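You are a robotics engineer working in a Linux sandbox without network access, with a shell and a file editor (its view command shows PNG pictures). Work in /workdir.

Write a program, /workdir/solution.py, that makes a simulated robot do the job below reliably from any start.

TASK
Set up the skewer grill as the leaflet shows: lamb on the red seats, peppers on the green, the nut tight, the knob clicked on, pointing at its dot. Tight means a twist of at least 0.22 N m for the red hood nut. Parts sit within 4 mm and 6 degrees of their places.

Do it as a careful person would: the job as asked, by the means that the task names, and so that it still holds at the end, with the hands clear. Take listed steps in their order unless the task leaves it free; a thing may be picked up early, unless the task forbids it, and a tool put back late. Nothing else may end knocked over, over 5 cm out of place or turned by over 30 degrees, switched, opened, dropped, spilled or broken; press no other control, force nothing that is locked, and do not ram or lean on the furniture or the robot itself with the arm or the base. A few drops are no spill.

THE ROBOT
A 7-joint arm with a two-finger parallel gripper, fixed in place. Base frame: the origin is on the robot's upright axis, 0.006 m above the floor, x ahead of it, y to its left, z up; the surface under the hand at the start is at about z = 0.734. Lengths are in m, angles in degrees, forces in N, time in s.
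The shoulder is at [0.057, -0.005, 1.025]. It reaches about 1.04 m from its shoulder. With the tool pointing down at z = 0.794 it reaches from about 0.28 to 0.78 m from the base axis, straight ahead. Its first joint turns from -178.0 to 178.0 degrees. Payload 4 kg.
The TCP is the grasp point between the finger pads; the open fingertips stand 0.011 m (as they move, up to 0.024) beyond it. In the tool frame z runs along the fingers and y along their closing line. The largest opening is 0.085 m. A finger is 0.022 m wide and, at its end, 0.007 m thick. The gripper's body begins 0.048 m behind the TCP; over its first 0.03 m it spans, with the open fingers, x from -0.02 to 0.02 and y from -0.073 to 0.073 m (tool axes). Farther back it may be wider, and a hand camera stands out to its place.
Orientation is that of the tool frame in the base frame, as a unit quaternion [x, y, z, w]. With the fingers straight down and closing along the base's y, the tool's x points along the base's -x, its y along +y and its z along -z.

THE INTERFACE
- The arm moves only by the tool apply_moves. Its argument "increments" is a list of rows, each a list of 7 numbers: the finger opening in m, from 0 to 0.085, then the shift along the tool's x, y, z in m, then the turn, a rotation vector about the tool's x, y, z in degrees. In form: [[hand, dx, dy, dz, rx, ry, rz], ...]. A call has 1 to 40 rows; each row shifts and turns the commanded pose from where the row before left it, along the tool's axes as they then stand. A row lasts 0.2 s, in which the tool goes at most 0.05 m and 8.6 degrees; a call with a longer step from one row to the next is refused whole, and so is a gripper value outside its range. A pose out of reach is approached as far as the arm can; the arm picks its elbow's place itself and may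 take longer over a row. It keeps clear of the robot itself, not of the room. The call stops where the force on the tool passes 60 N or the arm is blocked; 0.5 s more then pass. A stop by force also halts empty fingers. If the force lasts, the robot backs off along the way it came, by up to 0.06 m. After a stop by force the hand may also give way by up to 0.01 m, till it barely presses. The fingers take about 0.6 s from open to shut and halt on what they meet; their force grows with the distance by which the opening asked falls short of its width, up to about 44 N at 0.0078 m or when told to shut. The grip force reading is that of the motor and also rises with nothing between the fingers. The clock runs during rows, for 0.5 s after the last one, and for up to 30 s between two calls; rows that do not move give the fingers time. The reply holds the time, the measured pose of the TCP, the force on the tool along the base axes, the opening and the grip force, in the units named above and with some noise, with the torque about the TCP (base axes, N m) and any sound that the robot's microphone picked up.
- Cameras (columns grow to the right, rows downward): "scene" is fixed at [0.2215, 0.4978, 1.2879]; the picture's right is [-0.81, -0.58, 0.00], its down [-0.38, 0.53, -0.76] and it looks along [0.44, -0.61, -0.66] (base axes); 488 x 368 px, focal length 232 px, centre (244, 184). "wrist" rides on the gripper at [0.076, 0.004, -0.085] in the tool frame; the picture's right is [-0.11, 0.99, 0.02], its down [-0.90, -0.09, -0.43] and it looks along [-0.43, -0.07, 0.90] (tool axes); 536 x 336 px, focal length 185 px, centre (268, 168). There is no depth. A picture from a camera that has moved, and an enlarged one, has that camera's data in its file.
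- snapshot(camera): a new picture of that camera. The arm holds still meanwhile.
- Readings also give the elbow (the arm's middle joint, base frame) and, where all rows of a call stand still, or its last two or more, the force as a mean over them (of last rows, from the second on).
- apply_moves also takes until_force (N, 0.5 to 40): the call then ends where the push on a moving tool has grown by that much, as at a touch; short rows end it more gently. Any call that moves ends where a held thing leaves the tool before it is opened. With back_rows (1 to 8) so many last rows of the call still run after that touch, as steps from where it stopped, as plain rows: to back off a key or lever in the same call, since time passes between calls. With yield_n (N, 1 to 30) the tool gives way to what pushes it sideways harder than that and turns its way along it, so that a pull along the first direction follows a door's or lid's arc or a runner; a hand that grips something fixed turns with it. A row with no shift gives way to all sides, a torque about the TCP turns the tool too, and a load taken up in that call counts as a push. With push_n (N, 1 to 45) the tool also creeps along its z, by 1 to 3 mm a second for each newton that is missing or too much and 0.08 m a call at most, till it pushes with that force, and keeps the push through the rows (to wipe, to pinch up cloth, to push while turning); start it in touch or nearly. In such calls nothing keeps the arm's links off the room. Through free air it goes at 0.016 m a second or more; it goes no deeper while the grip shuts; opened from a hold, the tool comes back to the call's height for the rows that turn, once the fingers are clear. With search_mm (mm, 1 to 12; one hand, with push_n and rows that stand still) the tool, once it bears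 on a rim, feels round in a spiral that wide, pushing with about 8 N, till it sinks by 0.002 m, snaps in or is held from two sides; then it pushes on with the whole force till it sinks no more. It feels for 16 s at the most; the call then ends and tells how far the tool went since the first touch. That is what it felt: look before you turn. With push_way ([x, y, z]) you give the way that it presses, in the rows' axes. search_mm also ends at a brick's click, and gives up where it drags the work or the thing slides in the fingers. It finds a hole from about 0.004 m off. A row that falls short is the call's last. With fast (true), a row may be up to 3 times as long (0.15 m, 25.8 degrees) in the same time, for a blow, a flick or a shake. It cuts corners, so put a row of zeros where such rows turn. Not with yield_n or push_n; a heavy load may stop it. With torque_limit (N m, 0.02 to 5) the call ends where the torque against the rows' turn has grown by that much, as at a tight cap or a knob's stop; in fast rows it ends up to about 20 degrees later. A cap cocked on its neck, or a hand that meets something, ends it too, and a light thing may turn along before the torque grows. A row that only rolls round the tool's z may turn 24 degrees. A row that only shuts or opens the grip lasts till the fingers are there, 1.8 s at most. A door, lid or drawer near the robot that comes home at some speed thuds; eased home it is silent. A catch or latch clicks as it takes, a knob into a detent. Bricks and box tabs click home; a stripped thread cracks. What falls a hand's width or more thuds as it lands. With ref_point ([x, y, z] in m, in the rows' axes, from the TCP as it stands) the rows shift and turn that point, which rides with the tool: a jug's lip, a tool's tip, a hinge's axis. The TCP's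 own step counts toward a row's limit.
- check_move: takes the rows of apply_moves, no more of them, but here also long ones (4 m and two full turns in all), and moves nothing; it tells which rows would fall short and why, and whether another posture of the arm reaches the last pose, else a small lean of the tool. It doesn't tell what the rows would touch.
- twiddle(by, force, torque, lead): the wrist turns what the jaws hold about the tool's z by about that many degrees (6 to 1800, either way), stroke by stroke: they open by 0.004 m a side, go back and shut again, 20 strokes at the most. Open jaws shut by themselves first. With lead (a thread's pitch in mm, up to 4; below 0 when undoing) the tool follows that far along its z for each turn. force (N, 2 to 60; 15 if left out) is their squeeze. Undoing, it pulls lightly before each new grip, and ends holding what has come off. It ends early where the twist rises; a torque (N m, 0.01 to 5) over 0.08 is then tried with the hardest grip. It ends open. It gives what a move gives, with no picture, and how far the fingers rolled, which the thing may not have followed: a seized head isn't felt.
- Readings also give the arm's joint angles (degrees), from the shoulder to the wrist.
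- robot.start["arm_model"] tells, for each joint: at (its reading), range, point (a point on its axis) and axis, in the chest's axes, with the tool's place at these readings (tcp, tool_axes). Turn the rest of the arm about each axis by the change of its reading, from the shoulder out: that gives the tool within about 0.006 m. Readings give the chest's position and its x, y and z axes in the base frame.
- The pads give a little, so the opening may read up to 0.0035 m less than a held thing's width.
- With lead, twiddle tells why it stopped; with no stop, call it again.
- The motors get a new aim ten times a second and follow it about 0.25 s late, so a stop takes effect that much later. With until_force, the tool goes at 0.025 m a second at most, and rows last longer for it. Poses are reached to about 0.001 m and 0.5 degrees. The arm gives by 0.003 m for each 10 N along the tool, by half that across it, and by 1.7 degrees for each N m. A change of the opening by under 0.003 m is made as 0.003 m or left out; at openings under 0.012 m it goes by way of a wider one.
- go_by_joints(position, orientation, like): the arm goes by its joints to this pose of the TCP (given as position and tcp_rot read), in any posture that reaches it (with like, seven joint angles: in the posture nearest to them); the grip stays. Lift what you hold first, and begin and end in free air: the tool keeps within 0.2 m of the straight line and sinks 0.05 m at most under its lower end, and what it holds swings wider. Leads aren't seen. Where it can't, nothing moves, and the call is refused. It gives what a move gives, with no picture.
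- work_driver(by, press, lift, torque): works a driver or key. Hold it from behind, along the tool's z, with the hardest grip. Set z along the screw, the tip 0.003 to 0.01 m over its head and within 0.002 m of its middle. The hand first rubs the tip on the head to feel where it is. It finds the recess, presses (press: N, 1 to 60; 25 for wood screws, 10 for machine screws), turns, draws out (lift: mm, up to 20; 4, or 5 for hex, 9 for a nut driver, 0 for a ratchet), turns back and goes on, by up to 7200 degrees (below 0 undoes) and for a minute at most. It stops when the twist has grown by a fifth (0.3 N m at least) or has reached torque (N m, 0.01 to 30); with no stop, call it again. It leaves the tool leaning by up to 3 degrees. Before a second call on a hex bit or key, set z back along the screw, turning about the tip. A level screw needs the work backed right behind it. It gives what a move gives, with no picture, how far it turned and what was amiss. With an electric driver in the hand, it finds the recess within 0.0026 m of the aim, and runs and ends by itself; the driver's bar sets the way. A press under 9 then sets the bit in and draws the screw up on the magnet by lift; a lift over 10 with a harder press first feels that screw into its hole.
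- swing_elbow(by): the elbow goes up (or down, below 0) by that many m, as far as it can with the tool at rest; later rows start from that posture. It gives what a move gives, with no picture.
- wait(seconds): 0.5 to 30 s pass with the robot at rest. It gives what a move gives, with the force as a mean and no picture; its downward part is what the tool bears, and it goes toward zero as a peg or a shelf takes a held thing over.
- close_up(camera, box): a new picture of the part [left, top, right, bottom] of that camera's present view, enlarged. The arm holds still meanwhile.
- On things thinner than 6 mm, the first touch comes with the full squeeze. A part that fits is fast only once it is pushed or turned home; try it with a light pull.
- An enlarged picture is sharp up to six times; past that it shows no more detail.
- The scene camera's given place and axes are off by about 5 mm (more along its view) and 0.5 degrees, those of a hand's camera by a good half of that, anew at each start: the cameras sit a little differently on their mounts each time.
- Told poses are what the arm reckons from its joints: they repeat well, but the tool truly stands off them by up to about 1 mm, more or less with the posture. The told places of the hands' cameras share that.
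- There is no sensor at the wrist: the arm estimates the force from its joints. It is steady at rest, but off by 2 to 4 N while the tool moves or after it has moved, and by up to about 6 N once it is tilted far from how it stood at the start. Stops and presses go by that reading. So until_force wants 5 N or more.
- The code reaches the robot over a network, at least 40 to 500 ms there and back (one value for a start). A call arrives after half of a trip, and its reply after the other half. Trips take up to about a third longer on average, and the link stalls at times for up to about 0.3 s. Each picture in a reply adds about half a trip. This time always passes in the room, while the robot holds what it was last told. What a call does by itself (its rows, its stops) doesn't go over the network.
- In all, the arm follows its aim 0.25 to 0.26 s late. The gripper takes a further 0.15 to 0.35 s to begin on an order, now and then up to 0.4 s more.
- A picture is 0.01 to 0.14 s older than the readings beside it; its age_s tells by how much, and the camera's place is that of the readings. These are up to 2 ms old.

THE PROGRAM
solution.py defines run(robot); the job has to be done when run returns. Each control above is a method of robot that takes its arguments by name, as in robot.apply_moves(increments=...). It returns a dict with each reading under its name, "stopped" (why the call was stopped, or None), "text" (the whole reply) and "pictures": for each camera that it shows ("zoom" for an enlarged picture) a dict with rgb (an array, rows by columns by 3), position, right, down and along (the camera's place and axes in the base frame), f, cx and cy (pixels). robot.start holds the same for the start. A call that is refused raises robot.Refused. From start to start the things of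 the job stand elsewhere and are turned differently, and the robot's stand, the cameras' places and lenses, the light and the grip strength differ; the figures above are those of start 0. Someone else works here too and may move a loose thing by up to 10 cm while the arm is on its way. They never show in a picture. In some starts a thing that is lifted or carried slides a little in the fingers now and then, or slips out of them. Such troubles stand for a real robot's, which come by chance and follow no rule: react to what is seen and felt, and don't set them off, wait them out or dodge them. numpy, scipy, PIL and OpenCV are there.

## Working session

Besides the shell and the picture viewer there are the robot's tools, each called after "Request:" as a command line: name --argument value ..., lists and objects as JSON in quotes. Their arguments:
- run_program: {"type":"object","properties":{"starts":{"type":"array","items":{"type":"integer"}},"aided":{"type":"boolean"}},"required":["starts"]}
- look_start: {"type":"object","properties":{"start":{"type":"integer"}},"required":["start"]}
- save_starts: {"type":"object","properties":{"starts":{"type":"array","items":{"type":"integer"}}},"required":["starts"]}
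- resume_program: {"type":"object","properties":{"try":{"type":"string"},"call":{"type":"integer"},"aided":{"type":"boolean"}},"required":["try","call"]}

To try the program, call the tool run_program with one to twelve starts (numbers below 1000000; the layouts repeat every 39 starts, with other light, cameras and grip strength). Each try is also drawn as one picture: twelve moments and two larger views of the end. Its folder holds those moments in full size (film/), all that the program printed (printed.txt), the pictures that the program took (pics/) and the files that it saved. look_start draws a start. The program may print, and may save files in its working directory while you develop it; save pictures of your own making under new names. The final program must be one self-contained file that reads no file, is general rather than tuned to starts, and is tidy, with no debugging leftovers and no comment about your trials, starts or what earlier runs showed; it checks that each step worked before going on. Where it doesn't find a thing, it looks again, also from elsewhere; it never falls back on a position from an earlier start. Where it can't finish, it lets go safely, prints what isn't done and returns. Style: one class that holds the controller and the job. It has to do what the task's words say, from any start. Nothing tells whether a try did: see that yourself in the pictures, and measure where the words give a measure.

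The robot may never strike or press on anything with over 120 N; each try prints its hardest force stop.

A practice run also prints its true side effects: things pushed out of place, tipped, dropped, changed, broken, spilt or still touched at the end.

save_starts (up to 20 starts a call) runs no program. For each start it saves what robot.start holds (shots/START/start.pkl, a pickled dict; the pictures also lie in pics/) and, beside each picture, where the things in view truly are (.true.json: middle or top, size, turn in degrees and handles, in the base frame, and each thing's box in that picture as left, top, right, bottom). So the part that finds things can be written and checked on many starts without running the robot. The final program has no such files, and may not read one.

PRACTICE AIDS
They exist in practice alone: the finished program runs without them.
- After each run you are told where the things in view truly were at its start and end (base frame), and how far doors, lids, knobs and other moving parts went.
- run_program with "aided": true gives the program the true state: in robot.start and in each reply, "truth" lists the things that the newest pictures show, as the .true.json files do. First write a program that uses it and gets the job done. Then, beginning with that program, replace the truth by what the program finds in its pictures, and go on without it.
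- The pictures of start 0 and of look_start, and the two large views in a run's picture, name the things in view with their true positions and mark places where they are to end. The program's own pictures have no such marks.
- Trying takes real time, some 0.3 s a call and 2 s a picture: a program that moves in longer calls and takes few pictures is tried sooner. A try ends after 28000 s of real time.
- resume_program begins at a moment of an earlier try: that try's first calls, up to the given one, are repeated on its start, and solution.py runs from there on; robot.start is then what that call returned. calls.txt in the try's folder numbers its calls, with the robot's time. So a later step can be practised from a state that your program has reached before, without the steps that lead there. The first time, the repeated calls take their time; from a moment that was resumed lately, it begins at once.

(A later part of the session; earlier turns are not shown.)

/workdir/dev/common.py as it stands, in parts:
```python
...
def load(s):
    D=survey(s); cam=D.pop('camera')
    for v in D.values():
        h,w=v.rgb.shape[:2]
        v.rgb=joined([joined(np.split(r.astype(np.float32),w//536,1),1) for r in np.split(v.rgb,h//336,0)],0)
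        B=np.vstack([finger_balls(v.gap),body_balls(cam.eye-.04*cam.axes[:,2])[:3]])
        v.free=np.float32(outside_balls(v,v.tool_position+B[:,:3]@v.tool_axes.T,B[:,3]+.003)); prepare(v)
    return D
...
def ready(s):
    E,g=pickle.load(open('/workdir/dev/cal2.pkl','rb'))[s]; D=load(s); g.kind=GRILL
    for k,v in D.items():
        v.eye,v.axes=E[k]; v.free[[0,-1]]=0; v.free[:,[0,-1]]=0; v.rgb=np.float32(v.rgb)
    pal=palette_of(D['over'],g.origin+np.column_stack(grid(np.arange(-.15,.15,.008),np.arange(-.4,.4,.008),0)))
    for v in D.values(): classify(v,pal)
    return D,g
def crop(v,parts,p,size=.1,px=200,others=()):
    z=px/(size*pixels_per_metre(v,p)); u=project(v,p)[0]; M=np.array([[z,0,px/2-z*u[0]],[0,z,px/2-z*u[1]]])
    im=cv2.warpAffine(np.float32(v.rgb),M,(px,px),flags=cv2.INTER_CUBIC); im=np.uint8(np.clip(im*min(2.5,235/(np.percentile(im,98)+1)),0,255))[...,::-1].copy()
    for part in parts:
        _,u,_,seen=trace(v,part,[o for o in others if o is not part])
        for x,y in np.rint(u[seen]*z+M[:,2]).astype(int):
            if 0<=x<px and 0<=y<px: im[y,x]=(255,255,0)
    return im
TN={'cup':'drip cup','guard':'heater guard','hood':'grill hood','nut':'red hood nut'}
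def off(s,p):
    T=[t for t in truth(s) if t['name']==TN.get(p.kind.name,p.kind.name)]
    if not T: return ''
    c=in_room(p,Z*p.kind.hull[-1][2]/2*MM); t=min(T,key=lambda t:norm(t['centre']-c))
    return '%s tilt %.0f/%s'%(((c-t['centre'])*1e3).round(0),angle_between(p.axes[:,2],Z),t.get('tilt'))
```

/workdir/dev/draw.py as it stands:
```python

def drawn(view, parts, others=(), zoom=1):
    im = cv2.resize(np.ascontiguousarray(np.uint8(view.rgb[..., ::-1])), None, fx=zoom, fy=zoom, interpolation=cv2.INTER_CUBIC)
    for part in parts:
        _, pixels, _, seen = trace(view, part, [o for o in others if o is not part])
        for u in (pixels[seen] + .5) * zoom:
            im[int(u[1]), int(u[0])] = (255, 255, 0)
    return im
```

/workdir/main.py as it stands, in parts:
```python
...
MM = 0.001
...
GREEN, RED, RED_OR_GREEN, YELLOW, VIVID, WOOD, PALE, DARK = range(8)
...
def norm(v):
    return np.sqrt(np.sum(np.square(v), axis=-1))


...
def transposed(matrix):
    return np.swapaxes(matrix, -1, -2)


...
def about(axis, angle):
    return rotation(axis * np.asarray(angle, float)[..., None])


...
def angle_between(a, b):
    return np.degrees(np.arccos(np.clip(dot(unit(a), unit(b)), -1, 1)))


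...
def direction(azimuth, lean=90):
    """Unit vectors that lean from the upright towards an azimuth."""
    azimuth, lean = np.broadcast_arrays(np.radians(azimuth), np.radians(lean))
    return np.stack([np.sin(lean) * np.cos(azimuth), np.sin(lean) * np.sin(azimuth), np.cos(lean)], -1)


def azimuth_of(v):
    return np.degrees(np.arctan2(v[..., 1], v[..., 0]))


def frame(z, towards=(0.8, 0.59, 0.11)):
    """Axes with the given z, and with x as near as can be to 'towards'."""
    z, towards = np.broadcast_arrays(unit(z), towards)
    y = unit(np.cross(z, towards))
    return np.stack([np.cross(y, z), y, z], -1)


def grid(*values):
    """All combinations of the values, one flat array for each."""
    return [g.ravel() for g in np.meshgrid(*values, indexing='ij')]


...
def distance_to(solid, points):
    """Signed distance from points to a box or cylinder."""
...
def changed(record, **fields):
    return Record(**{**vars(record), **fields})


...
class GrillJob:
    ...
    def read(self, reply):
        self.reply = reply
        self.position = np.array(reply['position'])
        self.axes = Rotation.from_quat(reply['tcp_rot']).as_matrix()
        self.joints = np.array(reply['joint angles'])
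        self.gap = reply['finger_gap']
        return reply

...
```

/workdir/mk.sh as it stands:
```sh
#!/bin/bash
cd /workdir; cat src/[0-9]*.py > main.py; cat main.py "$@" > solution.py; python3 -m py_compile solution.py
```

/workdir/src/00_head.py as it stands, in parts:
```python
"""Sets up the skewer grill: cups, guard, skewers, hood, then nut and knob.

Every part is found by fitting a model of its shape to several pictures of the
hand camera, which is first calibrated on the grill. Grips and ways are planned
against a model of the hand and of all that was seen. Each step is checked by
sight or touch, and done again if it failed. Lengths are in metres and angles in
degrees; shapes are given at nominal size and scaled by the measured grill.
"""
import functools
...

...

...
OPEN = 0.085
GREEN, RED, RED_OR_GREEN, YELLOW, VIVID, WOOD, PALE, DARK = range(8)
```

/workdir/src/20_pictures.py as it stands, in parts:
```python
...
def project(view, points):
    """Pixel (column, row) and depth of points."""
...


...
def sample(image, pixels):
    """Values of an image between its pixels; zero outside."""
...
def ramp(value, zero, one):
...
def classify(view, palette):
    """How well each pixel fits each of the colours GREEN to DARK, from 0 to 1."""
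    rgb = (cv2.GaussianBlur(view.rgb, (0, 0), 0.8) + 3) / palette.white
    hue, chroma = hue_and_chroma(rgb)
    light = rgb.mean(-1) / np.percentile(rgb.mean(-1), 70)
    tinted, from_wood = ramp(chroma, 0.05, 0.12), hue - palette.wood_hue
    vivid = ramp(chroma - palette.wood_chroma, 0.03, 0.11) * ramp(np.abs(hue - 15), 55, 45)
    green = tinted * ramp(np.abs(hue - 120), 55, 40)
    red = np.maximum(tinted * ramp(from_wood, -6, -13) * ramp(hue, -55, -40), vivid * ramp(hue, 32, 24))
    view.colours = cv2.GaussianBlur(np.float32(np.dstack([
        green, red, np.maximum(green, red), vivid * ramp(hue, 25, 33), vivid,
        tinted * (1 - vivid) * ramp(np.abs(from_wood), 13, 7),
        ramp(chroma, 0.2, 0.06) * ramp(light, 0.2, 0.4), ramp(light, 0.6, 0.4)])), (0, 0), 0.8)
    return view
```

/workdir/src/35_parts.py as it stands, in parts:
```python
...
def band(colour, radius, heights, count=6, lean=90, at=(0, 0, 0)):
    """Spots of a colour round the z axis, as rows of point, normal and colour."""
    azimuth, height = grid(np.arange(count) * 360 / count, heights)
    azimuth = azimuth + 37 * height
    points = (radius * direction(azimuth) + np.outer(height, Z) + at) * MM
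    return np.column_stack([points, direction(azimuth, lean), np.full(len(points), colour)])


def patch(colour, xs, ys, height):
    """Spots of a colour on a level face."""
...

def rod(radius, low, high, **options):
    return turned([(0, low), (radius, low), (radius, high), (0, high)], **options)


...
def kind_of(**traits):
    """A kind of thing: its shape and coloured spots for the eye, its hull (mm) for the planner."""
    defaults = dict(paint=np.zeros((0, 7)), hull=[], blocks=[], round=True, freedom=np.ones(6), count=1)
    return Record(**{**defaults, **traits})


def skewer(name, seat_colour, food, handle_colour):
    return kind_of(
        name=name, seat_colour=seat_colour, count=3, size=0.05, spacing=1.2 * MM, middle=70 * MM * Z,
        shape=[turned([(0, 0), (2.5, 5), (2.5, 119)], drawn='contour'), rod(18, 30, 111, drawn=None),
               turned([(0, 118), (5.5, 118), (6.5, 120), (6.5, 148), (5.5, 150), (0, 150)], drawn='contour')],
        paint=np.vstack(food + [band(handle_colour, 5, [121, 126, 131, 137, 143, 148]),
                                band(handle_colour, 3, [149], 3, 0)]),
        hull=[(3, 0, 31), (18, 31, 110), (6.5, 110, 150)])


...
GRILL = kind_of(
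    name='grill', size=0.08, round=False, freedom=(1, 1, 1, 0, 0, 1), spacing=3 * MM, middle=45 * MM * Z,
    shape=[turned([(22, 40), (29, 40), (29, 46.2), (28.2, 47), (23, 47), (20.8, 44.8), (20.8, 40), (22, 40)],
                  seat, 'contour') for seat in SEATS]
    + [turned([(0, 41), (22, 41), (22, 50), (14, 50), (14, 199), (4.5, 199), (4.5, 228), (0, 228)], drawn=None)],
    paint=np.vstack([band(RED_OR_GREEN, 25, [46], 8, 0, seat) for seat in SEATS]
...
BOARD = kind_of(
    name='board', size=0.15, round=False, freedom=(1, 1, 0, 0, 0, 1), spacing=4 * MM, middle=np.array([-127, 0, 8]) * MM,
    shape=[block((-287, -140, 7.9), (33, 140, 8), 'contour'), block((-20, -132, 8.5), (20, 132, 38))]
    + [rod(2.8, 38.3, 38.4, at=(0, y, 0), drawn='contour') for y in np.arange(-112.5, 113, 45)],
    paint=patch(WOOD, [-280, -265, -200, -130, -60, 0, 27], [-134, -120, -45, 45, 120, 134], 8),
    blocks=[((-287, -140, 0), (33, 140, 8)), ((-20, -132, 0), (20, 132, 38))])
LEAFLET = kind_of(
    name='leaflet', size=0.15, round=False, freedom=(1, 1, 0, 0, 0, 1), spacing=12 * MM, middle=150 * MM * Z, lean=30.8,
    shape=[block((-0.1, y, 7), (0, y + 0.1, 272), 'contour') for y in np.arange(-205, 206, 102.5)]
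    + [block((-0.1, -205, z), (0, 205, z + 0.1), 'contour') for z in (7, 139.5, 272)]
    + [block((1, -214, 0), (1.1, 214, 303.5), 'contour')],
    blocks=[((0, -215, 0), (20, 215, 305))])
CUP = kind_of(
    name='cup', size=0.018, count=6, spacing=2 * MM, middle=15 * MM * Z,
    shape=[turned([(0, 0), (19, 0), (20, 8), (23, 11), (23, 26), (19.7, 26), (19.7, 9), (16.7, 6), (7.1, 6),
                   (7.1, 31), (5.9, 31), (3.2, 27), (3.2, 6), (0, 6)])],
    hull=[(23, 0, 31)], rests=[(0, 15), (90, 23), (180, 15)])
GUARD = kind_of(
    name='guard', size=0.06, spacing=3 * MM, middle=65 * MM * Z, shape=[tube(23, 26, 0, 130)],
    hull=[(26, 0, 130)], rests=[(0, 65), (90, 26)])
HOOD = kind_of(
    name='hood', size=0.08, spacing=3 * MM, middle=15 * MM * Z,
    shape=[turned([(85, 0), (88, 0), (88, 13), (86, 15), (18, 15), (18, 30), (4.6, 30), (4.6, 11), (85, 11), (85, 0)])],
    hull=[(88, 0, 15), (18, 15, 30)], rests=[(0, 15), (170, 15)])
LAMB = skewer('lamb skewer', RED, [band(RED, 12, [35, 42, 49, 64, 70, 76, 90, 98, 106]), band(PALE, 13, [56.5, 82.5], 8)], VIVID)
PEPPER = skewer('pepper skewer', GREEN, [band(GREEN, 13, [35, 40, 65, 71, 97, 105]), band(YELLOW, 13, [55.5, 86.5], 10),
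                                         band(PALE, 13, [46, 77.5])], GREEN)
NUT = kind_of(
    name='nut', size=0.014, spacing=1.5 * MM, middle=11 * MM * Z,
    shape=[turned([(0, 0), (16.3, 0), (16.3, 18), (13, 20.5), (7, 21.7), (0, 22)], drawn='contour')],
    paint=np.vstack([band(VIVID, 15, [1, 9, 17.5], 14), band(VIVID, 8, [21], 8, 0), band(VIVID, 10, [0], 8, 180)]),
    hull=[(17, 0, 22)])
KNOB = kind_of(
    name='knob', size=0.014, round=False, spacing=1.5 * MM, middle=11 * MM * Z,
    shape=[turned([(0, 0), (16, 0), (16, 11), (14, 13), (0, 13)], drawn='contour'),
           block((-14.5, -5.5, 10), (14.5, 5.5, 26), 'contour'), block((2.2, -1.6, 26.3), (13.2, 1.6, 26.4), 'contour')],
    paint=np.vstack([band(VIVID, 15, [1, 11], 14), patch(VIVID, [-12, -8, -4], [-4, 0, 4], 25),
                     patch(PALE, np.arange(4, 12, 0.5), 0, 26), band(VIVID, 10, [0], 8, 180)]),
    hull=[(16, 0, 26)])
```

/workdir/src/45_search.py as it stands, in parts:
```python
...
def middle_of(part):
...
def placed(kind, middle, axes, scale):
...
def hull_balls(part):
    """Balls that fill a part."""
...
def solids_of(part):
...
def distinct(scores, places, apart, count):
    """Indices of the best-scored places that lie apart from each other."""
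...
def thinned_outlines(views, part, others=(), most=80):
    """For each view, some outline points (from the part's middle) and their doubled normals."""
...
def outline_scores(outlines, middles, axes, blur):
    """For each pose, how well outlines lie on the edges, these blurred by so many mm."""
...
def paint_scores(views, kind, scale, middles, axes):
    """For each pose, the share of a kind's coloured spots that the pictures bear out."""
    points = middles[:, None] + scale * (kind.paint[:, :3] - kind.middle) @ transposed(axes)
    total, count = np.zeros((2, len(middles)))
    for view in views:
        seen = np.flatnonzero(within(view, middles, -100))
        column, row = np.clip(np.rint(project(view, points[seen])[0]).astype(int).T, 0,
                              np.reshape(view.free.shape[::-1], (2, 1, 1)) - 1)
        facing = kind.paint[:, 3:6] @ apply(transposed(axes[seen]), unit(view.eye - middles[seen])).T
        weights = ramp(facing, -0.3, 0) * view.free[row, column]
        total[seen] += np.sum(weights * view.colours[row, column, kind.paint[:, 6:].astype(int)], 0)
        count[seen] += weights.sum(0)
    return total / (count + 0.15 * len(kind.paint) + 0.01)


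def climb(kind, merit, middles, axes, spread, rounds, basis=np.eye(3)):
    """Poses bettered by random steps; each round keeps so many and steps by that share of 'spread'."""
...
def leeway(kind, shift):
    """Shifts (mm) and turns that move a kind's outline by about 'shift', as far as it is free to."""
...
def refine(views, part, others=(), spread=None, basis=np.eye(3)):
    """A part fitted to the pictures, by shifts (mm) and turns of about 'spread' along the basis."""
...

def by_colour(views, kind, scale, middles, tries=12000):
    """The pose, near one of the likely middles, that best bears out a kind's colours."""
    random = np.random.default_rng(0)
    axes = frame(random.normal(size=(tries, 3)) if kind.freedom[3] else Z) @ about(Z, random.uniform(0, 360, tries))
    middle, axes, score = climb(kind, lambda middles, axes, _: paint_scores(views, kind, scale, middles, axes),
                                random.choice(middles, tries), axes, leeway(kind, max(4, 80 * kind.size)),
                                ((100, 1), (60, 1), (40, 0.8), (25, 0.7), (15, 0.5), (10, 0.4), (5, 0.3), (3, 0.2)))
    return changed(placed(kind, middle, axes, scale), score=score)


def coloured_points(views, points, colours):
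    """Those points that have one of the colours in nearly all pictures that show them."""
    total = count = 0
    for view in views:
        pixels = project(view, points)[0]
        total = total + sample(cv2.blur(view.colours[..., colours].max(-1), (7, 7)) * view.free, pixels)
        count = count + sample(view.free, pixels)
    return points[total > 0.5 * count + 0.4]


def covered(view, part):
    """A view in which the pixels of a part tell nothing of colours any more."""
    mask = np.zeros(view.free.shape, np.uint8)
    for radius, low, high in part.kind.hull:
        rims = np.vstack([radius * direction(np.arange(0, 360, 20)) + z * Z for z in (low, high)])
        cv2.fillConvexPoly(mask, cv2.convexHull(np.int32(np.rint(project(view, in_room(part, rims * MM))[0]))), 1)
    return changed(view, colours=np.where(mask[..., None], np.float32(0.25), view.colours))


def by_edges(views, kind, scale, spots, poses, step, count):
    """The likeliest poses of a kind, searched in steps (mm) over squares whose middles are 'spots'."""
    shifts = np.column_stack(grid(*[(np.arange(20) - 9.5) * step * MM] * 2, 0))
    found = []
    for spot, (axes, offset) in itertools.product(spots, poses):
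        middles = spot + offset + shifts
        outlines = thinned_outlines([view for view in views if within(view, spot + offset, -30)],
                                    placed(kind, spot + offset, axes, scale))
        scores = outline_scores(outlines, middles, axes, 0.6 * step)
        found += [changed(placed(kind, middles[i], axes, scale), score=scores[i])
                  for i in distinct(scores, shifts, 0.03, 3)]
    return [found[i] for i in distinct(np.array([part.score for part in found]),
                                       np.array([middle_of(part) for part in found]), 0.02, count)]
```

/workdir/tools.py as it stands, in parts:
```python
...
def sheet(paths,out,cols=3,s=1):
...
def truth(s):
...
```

```bash
cd /workdir && python3 - <<'E'
s=open('src/45_search.py').read()
a=s.index('def by_colour'); b=s.index('def coloured_points')
s=s[:a]+'''def by_colour(views, kind, scale, middles, table, tries=12000):
    """The pose above the table, near one of the likely middles, that best bears out a kind's colours."""
    def merit(middles, axes, _):
        lowest = np.min(middles[:, 2:] + axes[:, 2] @ ends.T, 1)
        return paint_scores(views, kind, scale, middles, axes) - 20 * np.maximum(table - lowest, 0)

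    ends = scale * (np.vstack([kind.paint[:, :3], np.zeros(3)]) - kind.middle)
    random = np.random.default_rng(0)
    axes = frame(random.normal(size=(tries, 3)) * random.choice([0.1, 9, 9], (tries, 1)) * kind.freedom[3] + Z)
    middle, axes, score = climb(kind, merit, random.choice(middles, tries), axes @ about(Z, random.uniform(0, 360, tries)),
                                leeway(kind, max(4, 80 * kind.size)),
                                ((100, 1), (60, 1), (40, 0.8), (25, 0.7), (15, 0.5), (10, 0.4), (5, 0.3), (3, 0.2)))
    return changed(placed(kind, middle, axes, scale), score=score)


'''+s[b:]
s+='''
def spread_over(centre, radius, step, heights=0):
    """Points of a grid over a disc, at heights above it."""
    along = np.arange(-(radius // step), radius // step + 1) * step
    points = np.column_stack(grid(along, along, heights))
    return centre + points[norm(points[:, :2]) <= radius]


def clash(part, other):
    """How deep two things reach into each other."""
    balls = hull_balls(part)
    return max(np.max(balls[:, 3] - distance_to(solid, balls[:, :3])) for solid in solids_of(other))


def coloured_candidates(views, kind, scale, centre, radius, known, count):
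    points = spread_over(centre, radius, 0.007, np.arange(0.01, 0.06 + kind.middle[2], 0.007))
    masked, found = views, []
    for other in known:
        masked = [covered(view, other) for view in masked] if len(other.kind.paint) else masked
        for solid in solids_of(other):
            points = points[distance_to(solid, points) > 3 * MM]
    for _ in range(count):
        points = coloured_points(masked, points, kind.colours)
        if not len(points):
            break
        part = by_colour(masked, kind, scale, points, centre[2])
        if part.score < 0.38:
            break
        found.append(refine(views, part, known))
        found[-1].score *= part.score + 0.3
        masked = [covered(view, part) for view in masked]
    return found


def grey_candidates(views, kind, scale, centre, radius, known, count):
    found = []
    for lean, height, turns in kind.rests:
        poses = [(frame(direction(azimuth, lean)), (height + under) * MM * scale * Z)
                 for azimuth in turns for under in ((0, 8) if len(turns) == 1 else (4,))]
        step = 3 if kind is CUP else 5
        spots = spread_over(centre, radius + 10 * step * MM, 20 * step * MM)
        found += [refine(views, refine(views, part, known, leeway(kind, 4)), known)
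                  for part in by_edges(views, kind, scale, spots, poses, step, count + 8)
                  if all(clash(part, other) < 12 * MM for other in known)]
        if len(chosen(found, known, {kind.name: count}, 0.55)) >= count - 2:
            break
    return found


def chosen(candidates, known, wanted, least):
    """The best candidates that are wanted and stand clear of each other and of the known things."""
    kept = []
    for part in sorted(candidates, key=lambda part: -part.score):
        if (part.score > least and sum(other.kind is part.kind for other in kept) < wanted[part.kind.name]
                and all(clash(part, other) < 14 * MM for other in known + kept)):
            kept.append(part)
    return kept


def find_grill(views, centre, radius, scale):
    return by_colour(views, GRILL, scale, spread_over(centre, radius, 0.005, 0.045), -np.inf, 60000)


def find_board(views, centre, scale, known):
    points = coloured_points(views, spread_over(centre, 0.6, 0.01, 8 * MM * scale), [WOOD])
    rough = by_colour(views, BOARD, scale, points, -np.inf)
    turns = [placed(BOARD, middle_of(rough), about(Z, turn) @ rough.axes, scale) for turn in range(0, 360, 90)]
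    return max((refine(views, refine(views, part, known, leeway(BOARD, 12)), known) for part in turns),
               key=lambda part: part.score)


def find_leaflet(views, centre):
    leaning = about(Z, np.arange(-48, 49, 6)) @ about(Y, LEAFLET.lean)
    rough = by_edges(views, LEAFLET, 1.0, spread_over(centre + 0.25 * X, 0.25, 0.16),
                     [(axes, axes @ LEAFLET.middle) for axes in leaning], 8, 6)
    return max((refine(views, part, (), leeway(LEAFLET, 8)) for part in rough), key=lambda part: part.score)

'''
open('src/45_search.py','w').write(s)
s=open('src/35_parts.py').read()
s=s.replace("rests=[(0, 15), (90, 23), (180, 15)]","rests=[(0, 15, [0]), (180, 15, [0]), (90, 23, range(0, 360, 20))]").replace("rests=[(0, 65), (90, 26)]","rests=[(0, 65, [0]), (90, 26, range(0, 180, 10))]").replace("rests=[(0, 15), (170, 15)]","rests=[(0, 15, [0]), (170, 15, range(0, 360, 60))]")
s=s.replace("name=name,","name=name, colours=[seat_colour, VIVID],").replace("name='nut',","name='nut', colours=[VIVID],").replace("name='knob',","name='knob', colours=[VIVID],")
open('src/35_parts.py','w').write(s)
E
./mk.sh dev/survey.py
cat > dev/t_all.py <<'E'
from common import *
ims=[]
for s in map(int,sys.argv[1:]):
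    D,g=ready(s); k=g.scale; t0=time.time()
    def T():
        global t0; t=time.time()-t0; t0=time.time(); return '(%.0fs)'%t
    g0=find_grill([D['over']],np.array([.52,.15,.74]),.4,1.0)
    lf=find_leaflet([D[x] for x in('over','leaf')],g.origin)
    print('==',s,'grill',round(g0.score,2),((g0.origin-g.origin)*1e3).round(),round(angle_between(g0.axes[:,0],g.axes[:,0])),'leaf',round(lf.score,2),(lf.origin-g.origin)[:2],round(azimuth_of(lf.axes[:,0])),T())
    known=[g,lf]
    for side,y,groups in(('R',-.28,([LAMB],[PEPPER],[HOOD])),('L',.3,([KNOB,NUT],[GUARD],[CUP]))):
        V=[D[side+i] for i in '012']
        for gr in groups:
            c=sum(((coloured_candidates if len(K.paint) else grey_candidates)(V,K,k,g.origin+y*Y+.03*X,.34,known,K.count+2) for K in gr),[])
            ch=chosen(c,known,{K.name:K.count for K in gr},.3); known+=ch
            rest=chosen(c,known,{K.name:1 for K in gr},0)
            print('  ',gr[0].name[:5],' | '.join('%.2f %s'%(p.score,off(s,p).replace(' tilt','').replace('.','')) for p in ch),'next',[float(round(p.score,2)) for p in rest],T())
    b=find_board([D['R'+i] for i in '012'],g.origin,k,known); print('   board',round(b.score,2),round(azimuth_of(b.axes[:,0])),T())
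    ims.append(cv2.resize(drawn(D['over'],known+[b],known),None,fx=.85,fy=.85,interpolation=cv2.INTER_AREA))
sheet(ims,'v/a%s.png'%sys.argv[1],2)
E
export OMP_NUM_THREADS=1; python3 dev/t_all.py 0 3 11 > v/o1 2>&1 & python3 dev/t_all.py 21 35 6 > v/o2 2>&1; wait; cat v/o1 v/o2
```

```text
== 0 grill 0.75 [-5.  4. 20.] 0 leaf 0.69 [ 0.214 -0.068] -12 (4s)
   lamb  0.59 [1 1 4] 96/92 | 0.59 [ 4  2 -1] 1/3 | 0.54 [ 4  1 -0] 1/2 next [] (3s)
   peppe 0.68 [ 1  1 -1] 94/94 | 0.60 [ 1 -1 -1] 1/2 | 0.58 [ 1  1 -3] 92/94 next [] (3s)
   hood 0.69 [ 1  1 -1] 0/0 next [0.17] (2s)
   knob 0.72 [-1  2  1] 135/0 | 0.38  next [] (3s)
   guard 0.55 [-1  2  2] 1/0 next [0.51] (7s)
   cup 0.63 [ 0  1 -2] 0/0 | 0.62 [ 0  1 -2] 0/0 | 0.61 [-1  2 -2] 0/0 | 0.58 [-2  3 -2] 165/0 | 0.56 [-0  2 -1] 1/0 | 0.49 [ 0  1 -1] 26/26 next [0.39] (29s)
   board 0.49 164 (3s)
== 3 grill 0.73 [-2. -1. 17.] 0 leaf 0.51 [0.232 0.015] 3 (4s)
   lamb  0.49 [1 4 3] 104/99 | 0.46 [ 2  7 -2] 5/2 | 0.45 [ 2  3 -1] 3/1 next [] (3s)
   peppe 0.58 [-2 -1  3] 94/90 | 0.49 [ 5 -1 -1] 3/2 | 0.46 [1 1 1] 94/93 next [] (2s)
   hood 0.54 [ 1  1 -1] 1/0 next [0.12] (6s)
   knob 0.36 [ 3 76 -1] 106/0 | 0.34  next [] (2s)
   guard 0.56 [-1  0  0] 1/0 next [0.36] (2s)
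   cup 0.55 [-2  3 -4] 162/0 | 0.54 [ 0  1 -2] 0/0 | 0.53 [-2  1 -5] 167/0 | 0.52 [ 354 -125  -18] 105/0 | 0.50 [-0  0 -3] 2/0 | 0.49 [-2  3 -4] 164/0 next [0.45] (31s)
   board 0.41 -169 (3s)
== 11 grill 0.83 [  6.  -1. -26.] 0 leaf 0.64 [0.182 0.041] 9 (4s)
   lamb  0.69 [ 3  2 -2] 1/4 | 0.67 [-0 -1  3] 97/92 | 0.66 [ 3 -3 -1] 5/5 next [] (3s)
   peppe 0.62 [ 3 -2 -2] 2/2 | 0.60 [-4 -1  2] 99/94 | 0.56 [ 2 -0 -3] 1/3 next [] (2s)
   hood 0.62 [ 0  0 -1] 0/0 next [0.13] (3s)
   knob 0.43  | 0.39 [ 2  3 -6] 94/0 next [] (2s)
   guard 0.68 [-0 -0 -2] 90/90 next [0.43] (8s)
   cup 0.62 [-0 -0 -3] 1/0 | 0.62 [ 0  0 -3] 0/0 | 0.62 [ 0  0 -3] 1/0 | 0.60 [ 1 -0 -2] 0/0 | 0.55 [ 0 -1 -3] 0/0 | 0.46 [ 1 -1 -3] 20/20 next [0.22] (29s)
   board 0.06 -49 (2s)
== 21 grill 0.79 [  1.   4. -31.] 0 leaf 0.65 [0.25 0.06] 14 (5s)
   lamb  0.68 [-3 -2  3] 97/92 | 0.67 [ 0 -0  3] 97/92 | 0.62 [-0 -1  2] 91/88 next [] (3s)
   peppe 0.72 [-4 -0  2] 97/93 | 0.59 [ 1  0 -3] 92/94 | 0.52 [ 1 -1 -1] 3/2 next [] (2s)
   hood 0.61 [-1  0 -0] 0/0 next [0.13] (2s)
   knob 0.63 [-0  0 -2] 118/0 | 0.45  next [] (3s)
   guard 0.71 [-0 -1 -1] 0/0 next [0.25] (2s)
   cup 0.63 [-0 -1 -2] 1/0 | 0.59 [-2  0 -3] 166/0 | 0.57 [-2 -0 -4] 165/0 | 0.57 [-2  0 -3] 167/0 | 0.53 [-1 -0 -2] 0/0 | 0.53 [-1 -1 -3] 0/0 next [0.36] (33s)
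   board 0.66 21 (3s)
== 35 grill 0.62 [-7. -2. 24.] 180 leaf 0.57 [ 0.191 -0.078] -1 (4s)
   lamb  0.65 [-1 -0  2] 90/87 | 0.56 [ 2  3 -2] 1/5 next [0.29] (4s)
   peppe 0.66 [-1  1  4] 98/94 | 0.65 [-4 -0  4] 99/94 | 0.46 [ 3 -2 -1] 2/2 next [] (3s)
   hood 0.63 [-1  1  0] 0/0 next [] (2s)
   knob 0.46 [64 21 -2] 70/0 | 0.35  next [] (2s)
   guard 0.59 [-1 -0 -0] 90/90 next [0.33] (8s)
   cup 0.60 [-1  1 -2] 0/0 | 0.58 [-2  2 -3] 164/0 | 0.58 [-0  0 -3] 0/0 | 0.56 [-1  0 -2] 1/0 | 0.51 [-0  0 -2] 0/0 | 0.47 [ 0  1 -2] 23/23 next [0.17] (25s)
   board 0.54 3 (3s)
== 6 grill 0.79 [ 0. -6. 18.] 0 leaf 0.59 [0.211 0.095] -1 (4s)
   lamb  0.55 [ 3  5 -1] 3/2 | 0.54 [ 3 -1 -1] 2/2 | 0.46 [ 1 -0  0] 1/2 next [] (4s)
   peppe 0.54 [-0 -0 -1] 93/93 | 0.51 [-1 -1 -1] 91/90 | 0.44 [ 2 -1 -1] 1/2 next [] (3s)
   hood 0.63 [ 0 -1 -0] 1/0 next [0.2] (3s)
   knob 0.42  next [0.4] (2s)
   guard 0.58 [-0  0  2] 88/90 next [0.16] (7s)
   cup 0.59 [-0 -0 -2] 1/0 | 0.56 [ 0 -0 -2] 1/0 | 0.53 [ 0  0 -2] 1/0 | 0.53 [ 1 -1 -2] 0/0 | 0.50 [-1  1 -2] 167/0 | 0.48 [ 0 -1 -2] 1/0 next [0.24] (29s)
   board 0.21 96 (2s)
```

```bash
cd /workdir && cat > dev/t_k.py <<'E'
from common import *
KP=pickle.load(open('dev/knobs.pkl','rb')); ims=[]
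for s in (2,3,6,21,35):
    D,g=ready(s); k=g.scale; V=[D['L'+i] for i in '012']
    p=max((refine(V,refine(V,placed(KNOB,KP[s]-.003*Z,about(Z,a),k),(),(4,4,4,0,0,20))) for a in range(0,360,45)),key=lambda p:p.score)
    print(s,p.score,(p.origin-g.origin)[2]/k,angle_between(p.axes[:,2],Z),paint_scores(V,KNOB,k,middle_of(p)[None],p.axes[None]))
    ims+=[crop(v,[p],middle_of(p),.05,200) for v in V]
    for K in(NUT,CUP):
        t=[t for t in truth(s) if t['name']==TN[K.name]][0]
        p=refine(V,placed(K,np.array(t['centre']),np.eye(3),k),(),(3,3,3,0,0,0)); print('  ',p.score,off(s,p),(p.origin-g.origin)[2]/k,paint_scores(V,K,k,middle_of(p)[None],p.axes[None]))
        ims+=[crop(v,[p],middle_of(p),.05 if K is NUT else .06,200) for v in V]
sheet(ims,'v/a.png',9)
E
python3 dev/t_k.py
```

```text
2 0.7805526294509141 0.010646897646512297 0.5094601590644106 [0.705]
   0.8078223657085029 [ 1. -2. -1.] tilt 0/0 0.01019318084419158 [0.64]
   0.539421244437029 [ 1. -1. -2.] tilt 0/0 0.00926135775058269 [0.]
3 0.6617513302824354 0.008998919780068608 0.3334836961951348 [0.66]
   0.7683771662989078 [ 0.  1. -2.] tilt 0/0 0.007826037737342745 [0.559]
   0.4454378257961224 [-1.  1. -3.] tilt 0/0 0.006569697881959659 [0.]
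6 0.7251356467612479 0.00951540273790614 0.3373788778258202 [0.764]
   0.7809302345601912 [-0. -0. -2.] tilt 0/0 0.008223162318835766 [0.654]
   0.48275079918695885 [ 0. -1. -2.] tilt 0/0 0.007507729651691876 [0.]
21 0.7530493595567376 0.009678183902495792 2.5521867970374195 [0.66]
   0.8300800843404978 [-0. -1. -1.] tilt 0/0 0.009598346364020691 [0.681]
   0.5284799514044182 [-0. -0. -2.] tilt 0/0 0.008506369305472465 [0.]
35 0.6899770852165222 0.008412790844945017 2.539490608434674 [0.77]
   0.7569914681945815 [-1.  0. -1.] tilt 0/0 0.00783973798661744 [0.62]
   0.28389370482501813 [-7.  1. -2.] tilt 0/23 0.003671346393620458 [0.]
```

View /workdir/v/a.png

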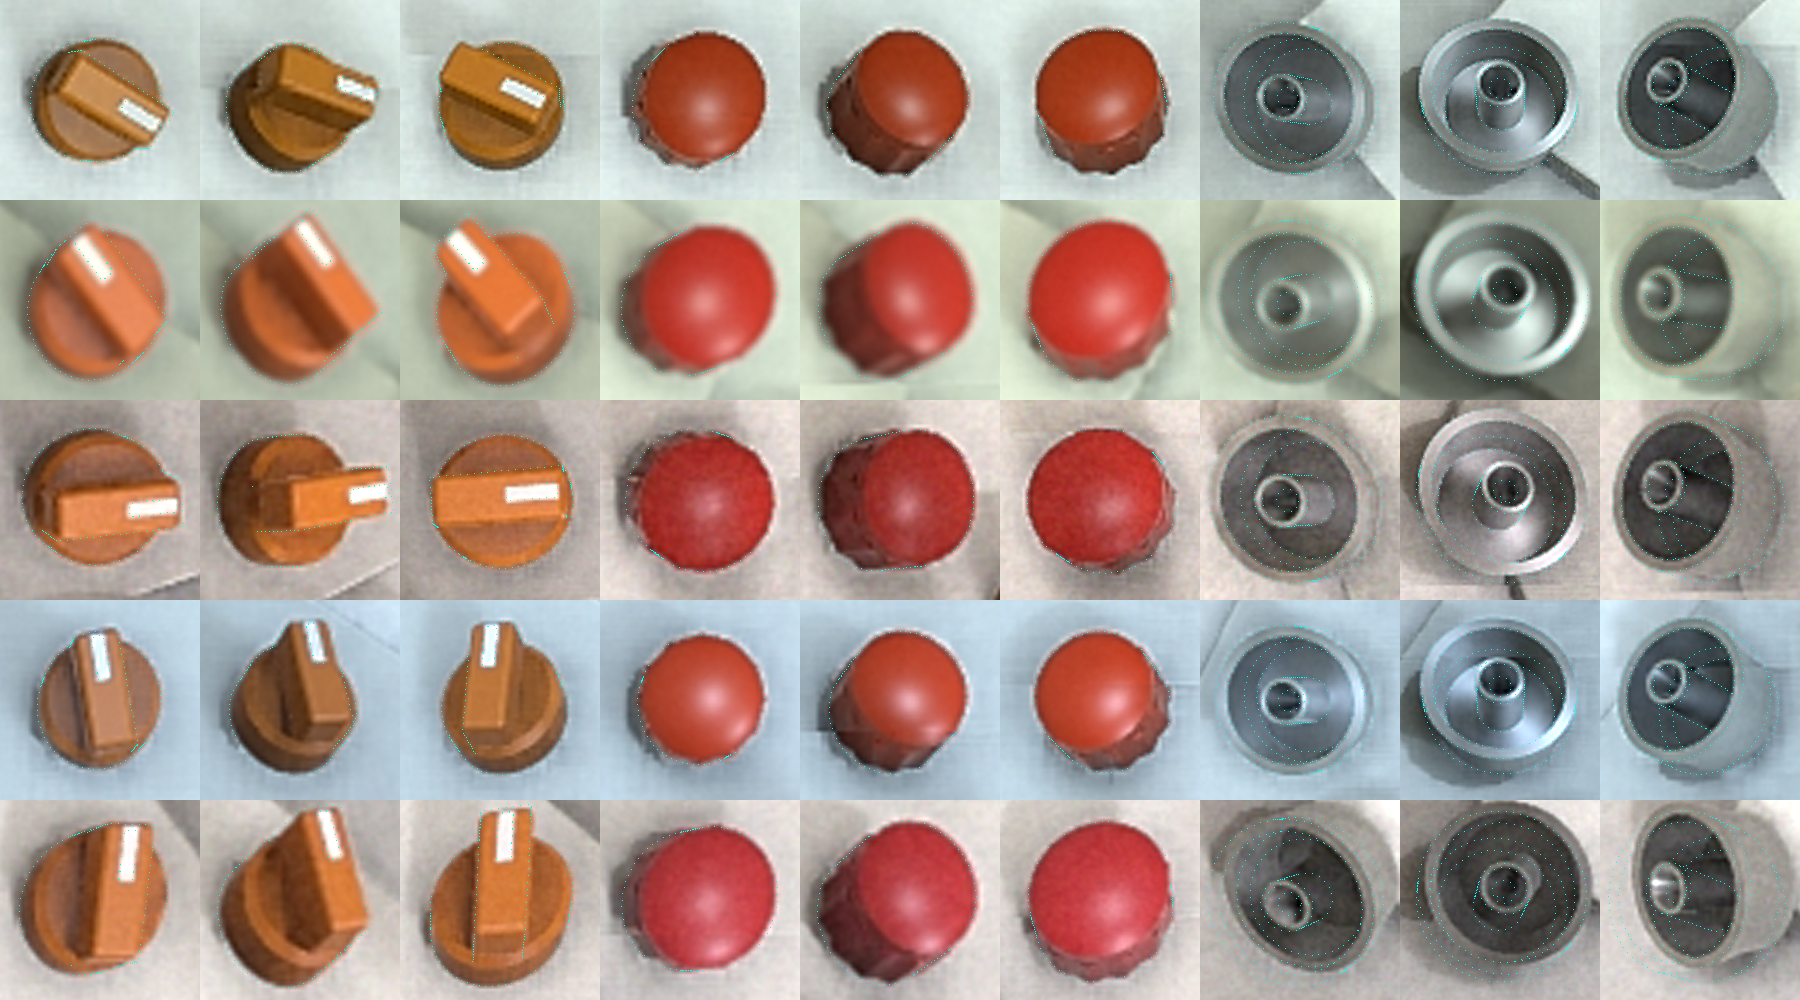

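```bash
cd /workdir && python3 - <<'E'
s=open('src/45_search.py').read()
a=s.index('def coloured_points'); b=s.index('def covered')
s=s[:a]+'''def blob_scores(views, points, colours, size):
    """How much each point looks like the middle of a patch of these colours and this size."""
    total = count = 0
    for view in views:
        mask, width = view.colours[..., colours].max(-1) * view.free, size * view.f / view.distance
        blobs = cv2.GaussianBlur(mask, (0, 0), 0.2 * width) - 0.6 * cv2.blur(mask, (int(2.5 * width),) * 2)
        pixels = project(view, points)[0]
        total, count = total + sample(blobs, pixels), count + sample(view.free, pixels)
    return total / (count + 0.7)


'''+s[b:]
a=s.index('def by_edges'); b=s.index('def spread_over')
s=s[:a]+'''def by_edges(views, kind, scale, spots, poses, step, count):
    """The likeliest poses of a kind, searched in steps (mm) over squares whose middles are 'spots'."""
    shifts = np.column_stack(grid(*[(np.arange(SQUARE) - (SQUARE - 1) / 2) * step * MM] * 2, 0))
    found = []
    for spot, (axes, offset) in itertools.product(spots, poses):
        middles, showing = spot + offset + shifts, best_views(views, spot + offset)
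        outlines = thinned_outlines(showing, placed(kind, spot + offset, axes, scale))
        scores = (outline_scores(outlines, middles, axes, 0.6 * step)
                  + 0.5 * paint_scores(showing, kind, scale, middles, np.tile(axes, (len(middles), 1, 1))))
        found += [changed(placed(kind, middles[i], axes, scale), score=scores[i])
                  for i in distinct(scores, shifts, 0.03, 3)]
    return [found[i] for i in distinct(np.array([part.score for part in found]),
                                       np.array([middle_of(part) for part in found]), 0.02, count)]


def best_views(views, point, count=4):
    showing = [view for view in views if sample(view.free, project(view, point)[0]) > 0.5]
    return sorted(showing, key=lambda view: norm(view.eye - point))[:count]


'''+s[b:]
a=s.index('def coloured_candidates'); b=s.index('def find_grill')
s=s[:a]+'''def chosen(candidates, known, count, least):
    """The best candidates that stand clear of each other and of the known things."""
    kept = []
    for part in sorted(candidates, key=lambda part: -part.score):
        if part.score > least and len(kept) < count and all(clash(part, other) < 12 * MM for other in known + kept):
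            kept.append(part)
    return kept


def likely_middles(views, kind, centre, radius, known):
    """Free places whose colours suit a kind, their scores, and the views without the known things."""
    points = spread_over(centre, radius, 0.008, np.arange(0.012, 0.02 + kind.middle[2] * 1.1, 0.008))
    for other in known:
        views = [covered(view, other) for view in views] if len(other.kind.paint) else views
    scores = blob_scores(views, points, kind.colours, 0.03)
    points, scores = points[scores > 0.25], scores[scores > 0.25]
    free = np.all([distance_to(solid, points) > 3 * MM for other in known for solid in solids_of(other)], 0)
    return points[free], scores[free], views


def find_skewers(views, kind, scale, centre, radius, known, count):
    found = []
    for _ in range(count + 2):
        middles, _, masked = likely_middles(views, kind, centre, radius, known + found)
        if not len(middles) or len(chosen(found, known, count, 0.45)) == count:
            break
        part = by_colour(masked, kind, scale, middles, centre[2])
        found.append(refine(best_views(views, middle_of(part)), part, known + chosen(found, known, count, 0.45)))
        found[-1].score *= ramp(part.score, 0.2, 0.5)
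    return chosen(found, known, count, 0.36)


def find_parts(views, kind, scale, centre, radius, known, count):
    """Up to 'count' things of a kind that lie on a disc of the table, apart from the known things."""
    if not kind.rests:
        return find_skewers(views, kind, scale, centre, radius, known, count)
    spots = spread_over(centre, radius + SQUARE * kind.step * MM / 2, SQUARE * kind.step * MM)
    if len(kind.paint):
        middles, scores, _ = likely_middles(views, kind, centre, radius, known)
        spots = middles[distinct(scores, middles, 0.03, 4)] * (X + Y) + centre * Z
    found = []
    for lean, height, azimuths, spins in kind.rests:
        sure = chosen(found, known, count, kind.sure)
        if len(sure) == count:
            break
        poses = [(about(Z, azimuth) @ about(Y, lean) @ about(Z, spin), (height + under) * MM * scale * Z)
                 for azimuth, spin, under in itertools.product(azimuths, spins, (5,) if lean else (0, 10))]
        for part in by_edges(views, kind, scale, spots, poses, kind.step, count + 12):
            if all(clash(part, other) < 14 * MM for other in known + sure):
                showing = best_views(views, middle_of(part))
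                part = refine(showing, refine(showing, part, known, leeway(kind, 4)), known)
                found.append(changed(part, score=part.score * (0.88 if lean > 45 else 1)))
    return chosen(found, known, count, 0.8 * kind.sure)


'''+s[b:]
s=s.replace("points = coloured_points(views, spread_over(centre, 0.6, 0.01, 8 * MM * scale), [WOOD])\n    rough = by_colour(views, BOARD, scale, points, -np.inf)","rough = by_colour(views, BOARD, scale, spread_over(centre, 0.5, 0.01, 10 * MM * scale), -np.inf, 30000)")
s=s.replace('''    points = middles[:, None] + scale * (kind.paint[:, :3] - kind.middle) @ transposed(axes)
    total, count = np.zeros((2, len(middles)))
    for view in views:''','''    points = middles[:, None] + scale * (kind.paint[:, :3] - kind.middle) @ transposed(axes)
    total, count = np.zeros((2, len(middles)))
    for view in views if len(kind.paint) else ():''')
open('src/45_search.py','w').write(s)
s=open('src/35_parts.py').read()
s=s.replace("rests=[(0, 15, [0]), (180, 15, [0]), (90, 23, range(0, 360, 20))]","step=3, sure=0.52,\n    rests=[(0, 15, [0], [0]), (24, 14, turns(6), [0]), (83, 22, turns(18), [0]), (163, 15, turns(6), [0])]").replace("rests=[(0, 65, [0]), (90, 26, range(0, 180, 10))]","step=5, sure=0.52, rests=[(0, 65, [0], [0]), (90, 26, turns(18) / 2, [0])]").replace("rests=[(0, 15, [0]), (170, 15, range(0, 360, 60))]","step=5, sure=0.48, rests=[(0, 15, [0], [0]), (180, 15, [0], [0])]")
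s=s.replace("count=1)","count=1, rests=[])").replace("def rod(","def turns(count):\n    return np.arange(count) * 360 / count\n\n\ndef rod(").replace("grid(np.arange(count) * 360 / count, heights)","grid(turns(count), heights)")
s=s.replace('''[(0, 0), (19, 0), (20, 8), (23, 11), (23, 26), (19.7, 26), (19.7, 9), (16.7, 6), (7.1, 6),
                   (7.1, 31), (5.9, 31), (3.2, 27), (3.2, 6), (0, 6)]''','''[(0, 0), (20, 0), (23, 24), (19.7, 24), (16.9, 3.5), (7.1, 3.5), (7.1, 29), (5.7, 29),
                   (3.2, 20), (3.2, 4), (0, 4)]''')
s=s.replace("hull=[(17, 0, 22)]","hull=[(17, 0, 22)], step=1.5, sure=0.66,\n    rests=[(0, 11, [0], [0]), (28, 14, turns(6), [0]), (90, 17, turns(16), [0]), (180, 11, [0], [0])]").replace("hull=[(16, 0, 26)]","hull=[(16, 0, 26)], step=1.5, sure=0.6,\n    rests=[(0, 11, [0], turns(24)), (28, 14, turns(6), turns(18)), (100, 15, turns(12), turns(12)),\n           (180, 15, [0], turns(12) / 2)]")
s=s.replace("name='nut', colours=[VIVID]","name='nut', colours=[RED]").replace("name='knob', colours=[VIVID]","name='knob', colours=[VIVID, WOOD]")
s=s.replace("[band(VIVID, 15, [1, 9, 17.5], 14), band(VIVID, 8, [21], 8, 0), band(VIVID, 10, [0], 8, 180)]","[band(RED, 14, [2, 16], 10), band(RED, 8, [20], 5, 0), band(RED, 11, [0], 5, 180)]")
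s=s.replace("[band(VIVID, 15, [1, 11], 14), patch(VIVID, [-12, -8, -4], [-4, 0, 4], 25),","[band(WARM, 14, [2, 10], 8), patch(WARM, np.arange(-11, -3), 0, 26),").replace("patch(PALE, np.arange(4, 12, 0.5), 0, 26), band(VIVID, 10, [0], 8, 180)]","patch(PALE, np.arange(4, 12), 0, 26), band(WARM, 11, [0], 5, 180)]")
s=s.replace("7.9), (33, 140, 8)","9.9), (33, 140, 10)").replace("-132, 8.5)","-132, 10.5)").replace("134], 8)","134], 10)").replace("(33, 140, 8))","(33, 140, 10))").replace("-127, 0, 8]","-127, 0, 10]")
open('src/35_parts.py','w').write(s)
s=open('src/20_pictures.py').read()
s=s.replace('''vivid * ramp(hue, 25, 33), vivid,
''','''vivid * ramp(hue, 25, 33), vivid,
        ramp(chroma, 0.08, 0.22) * ramp(np.abs(hue - 20), 45, 30),
''').replace("ramp(light, 0.6, 0.4)","ramp(light, 0.8, 0.3)")
open('src/20_pictures.py','w').write(s)
s=open('src/00_head.py').read()
s=s.replace("VIVID, WOOD, PALE, DARK = range(8)","VIVID, WARM, WOOD, PALE, DARK = range(9)\nSQUARE = 20")
open('src/00_head.py','w').write(s)
s=open('dev/common.py').read()
s=s.replace("v.rgb=np.float32(v.rgb)","v.rgb=np.float32(v.rgb); v.distance=.48")
open('dev/common.py','w').write(s)
s=open('dev/t_all.py').read()
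a=s.index("            c=sum("); b=s.index("            print('  ',gr")
s=s[:a]+"            ch=find_parts(V,gr[0],k,g.origin+y*Y+.03*X,.34,known,gr[0].count); known+=ch\n"+s[b:].replace(",'next',[float(round(p.score,2)) for p in rest],T())",",T(),end='')")
s=s.replace("[KNOB,NUT]","[KNOB],[NUT]")
open('dev/t_all.py','w').write(s)
E
./mk.sh dev/survey.py; export OMP_NUM_THREADS=1; python3 dev/t_all.py 0 3 11 6 > v/o1 2>&1 & python3 dev/t_all.py 35 28 37 > v/o2 2>&1; wait; cat v/o1 v/o2
```

```text
== 0 grill 0.74 [-5.  5. 20.] 0 leaf 0.69 [ 0.214 -0.068] -12 (4s)
   lamb  0.59 [1 0 7] 99/92 | 0.57 [3 0 0] 1/2 | 0.55 [ 4  2 -1] 1/3 (2s)   peppe 0.66 [ 1  1 -0] 94/94 | 0.63 [ 2 -0 -1] 0/2 | 0.50 [ 0  1 -6] 89/94 (2s)   hood 0.68 [ 1  1 -1] 0/0 (1s)   knob 0.75  (4s)   nut 0.80 [-0  2 -1] 1/0 (0s)   guard 0.55 [-1  2  3] 1/0 (1s)   cup 0.73 [0 1 0] 0/0 | 0.70 [0 1 0] 0/0 | 0.66 [-1  2  0] 0/0 | 0.63 [-1  2  1] 0/0 | 0.61 [-0  1  1] 0/0 | 0.58 [-1  1  1] 26/26 (4s)   board 0.48 164 (3s)
== 3 grill 0.72 [-2. -1. 21.] 0 leaf 0.51 [0.232 0.015] 3 (4s)
   lamb  0.50 [1 3 4] 104/99 | 0.46 [ 3  6 -1] 4/2 | 0.45 [ 1  1 -1] 1/1 (2s)   peppe 0.64 [-2 -1  4] 94/90 | 0.55 [ 5 -1 -0] 3/2 | 0.51 [1 1 2] 95/93 (2s)   hood 0.54 [ 1  1 -1] 1/0 (3s)   knob 0.66  (3s)   nut 0.78 [-0  1 -1] 4/0 (0s)   guard 0.55 [-1  0  0] 1/0 (1s)Traceback (most recent call last):
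  File "/workdir/dev/t_all.py", line 14, in <module>
    ch=find_parts(V,gr[0],k,g.origin+y*Y+.03*X,.34,known,gr[0].count); known+=ch
  File "/workdir/main.py", line 905, in find_parts
    part = refine(showing, refine(showing, part, known, leeway(kind, 4)), known)
                           ~~~~~~^^^^^^^^^^^^^^^^^^^^^^^^^^^^^^^^^^^^^^^
  File "/workdir/main.py", line 781, in refine
    value = solve(edge_targets(views, posed(value), reach * MM, others),
                  lambda trial, view, points: project(view, in_room(posed(trial), points))[0],
                  np.maximum(spread / 10, 1e-3), value)
  File "/workdir/main.py", line 638, in solve
    trust = np.concatenate([t.weights for t in targets])
ValueError: need at least one array to concatenate
== 35 grill 0.64 [-6. -2. 22.] 121 leaf 0.57 [ 0.191 -0.078] -1 (4s)
   lamb  0.57 [-2  0  2] 90/87 | 0.52 [ 1  3 -1] 2/5 (4s)   peppe 0.63 [-1  1  4] 98/94 | 0.62 [-4 -0  5] 99/94 | 0.53 [ 1 -2 -1] 0/2 (2s)Traceback (most recent call last):
  File "/workdir/dev/t_all.py", line 14, in <module>
    ch=find_parts(V,gr[0],k,g.origin+y*Y+.03*X,.34,known,gr[0].count); known+=ch
  File "/workdir/main.py", line 905, in find_parts
    part = refine(showing, refine(showing, part, known, leeway(kind, 4)), known)
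                           ~~~~~~^^^^^^^^^^^^^^^^^^^^^^^^^^^^^^^^^^^^^^^
  File "/workdir/main.py", line 781, in refine
    value = solve(edge_targets(views, posed(value), reach * MM, others),
                  lambda trial, view, points: project(view, in_room(posed(trial), points))[0],
                  np.maximum(spread / 10, 1e-3), value)
  File "/workdir/main.py", line 638, in solve
    trust = np.concatenate([t.weights for t in targets])
ValueError: need at least one array to concatenate
```

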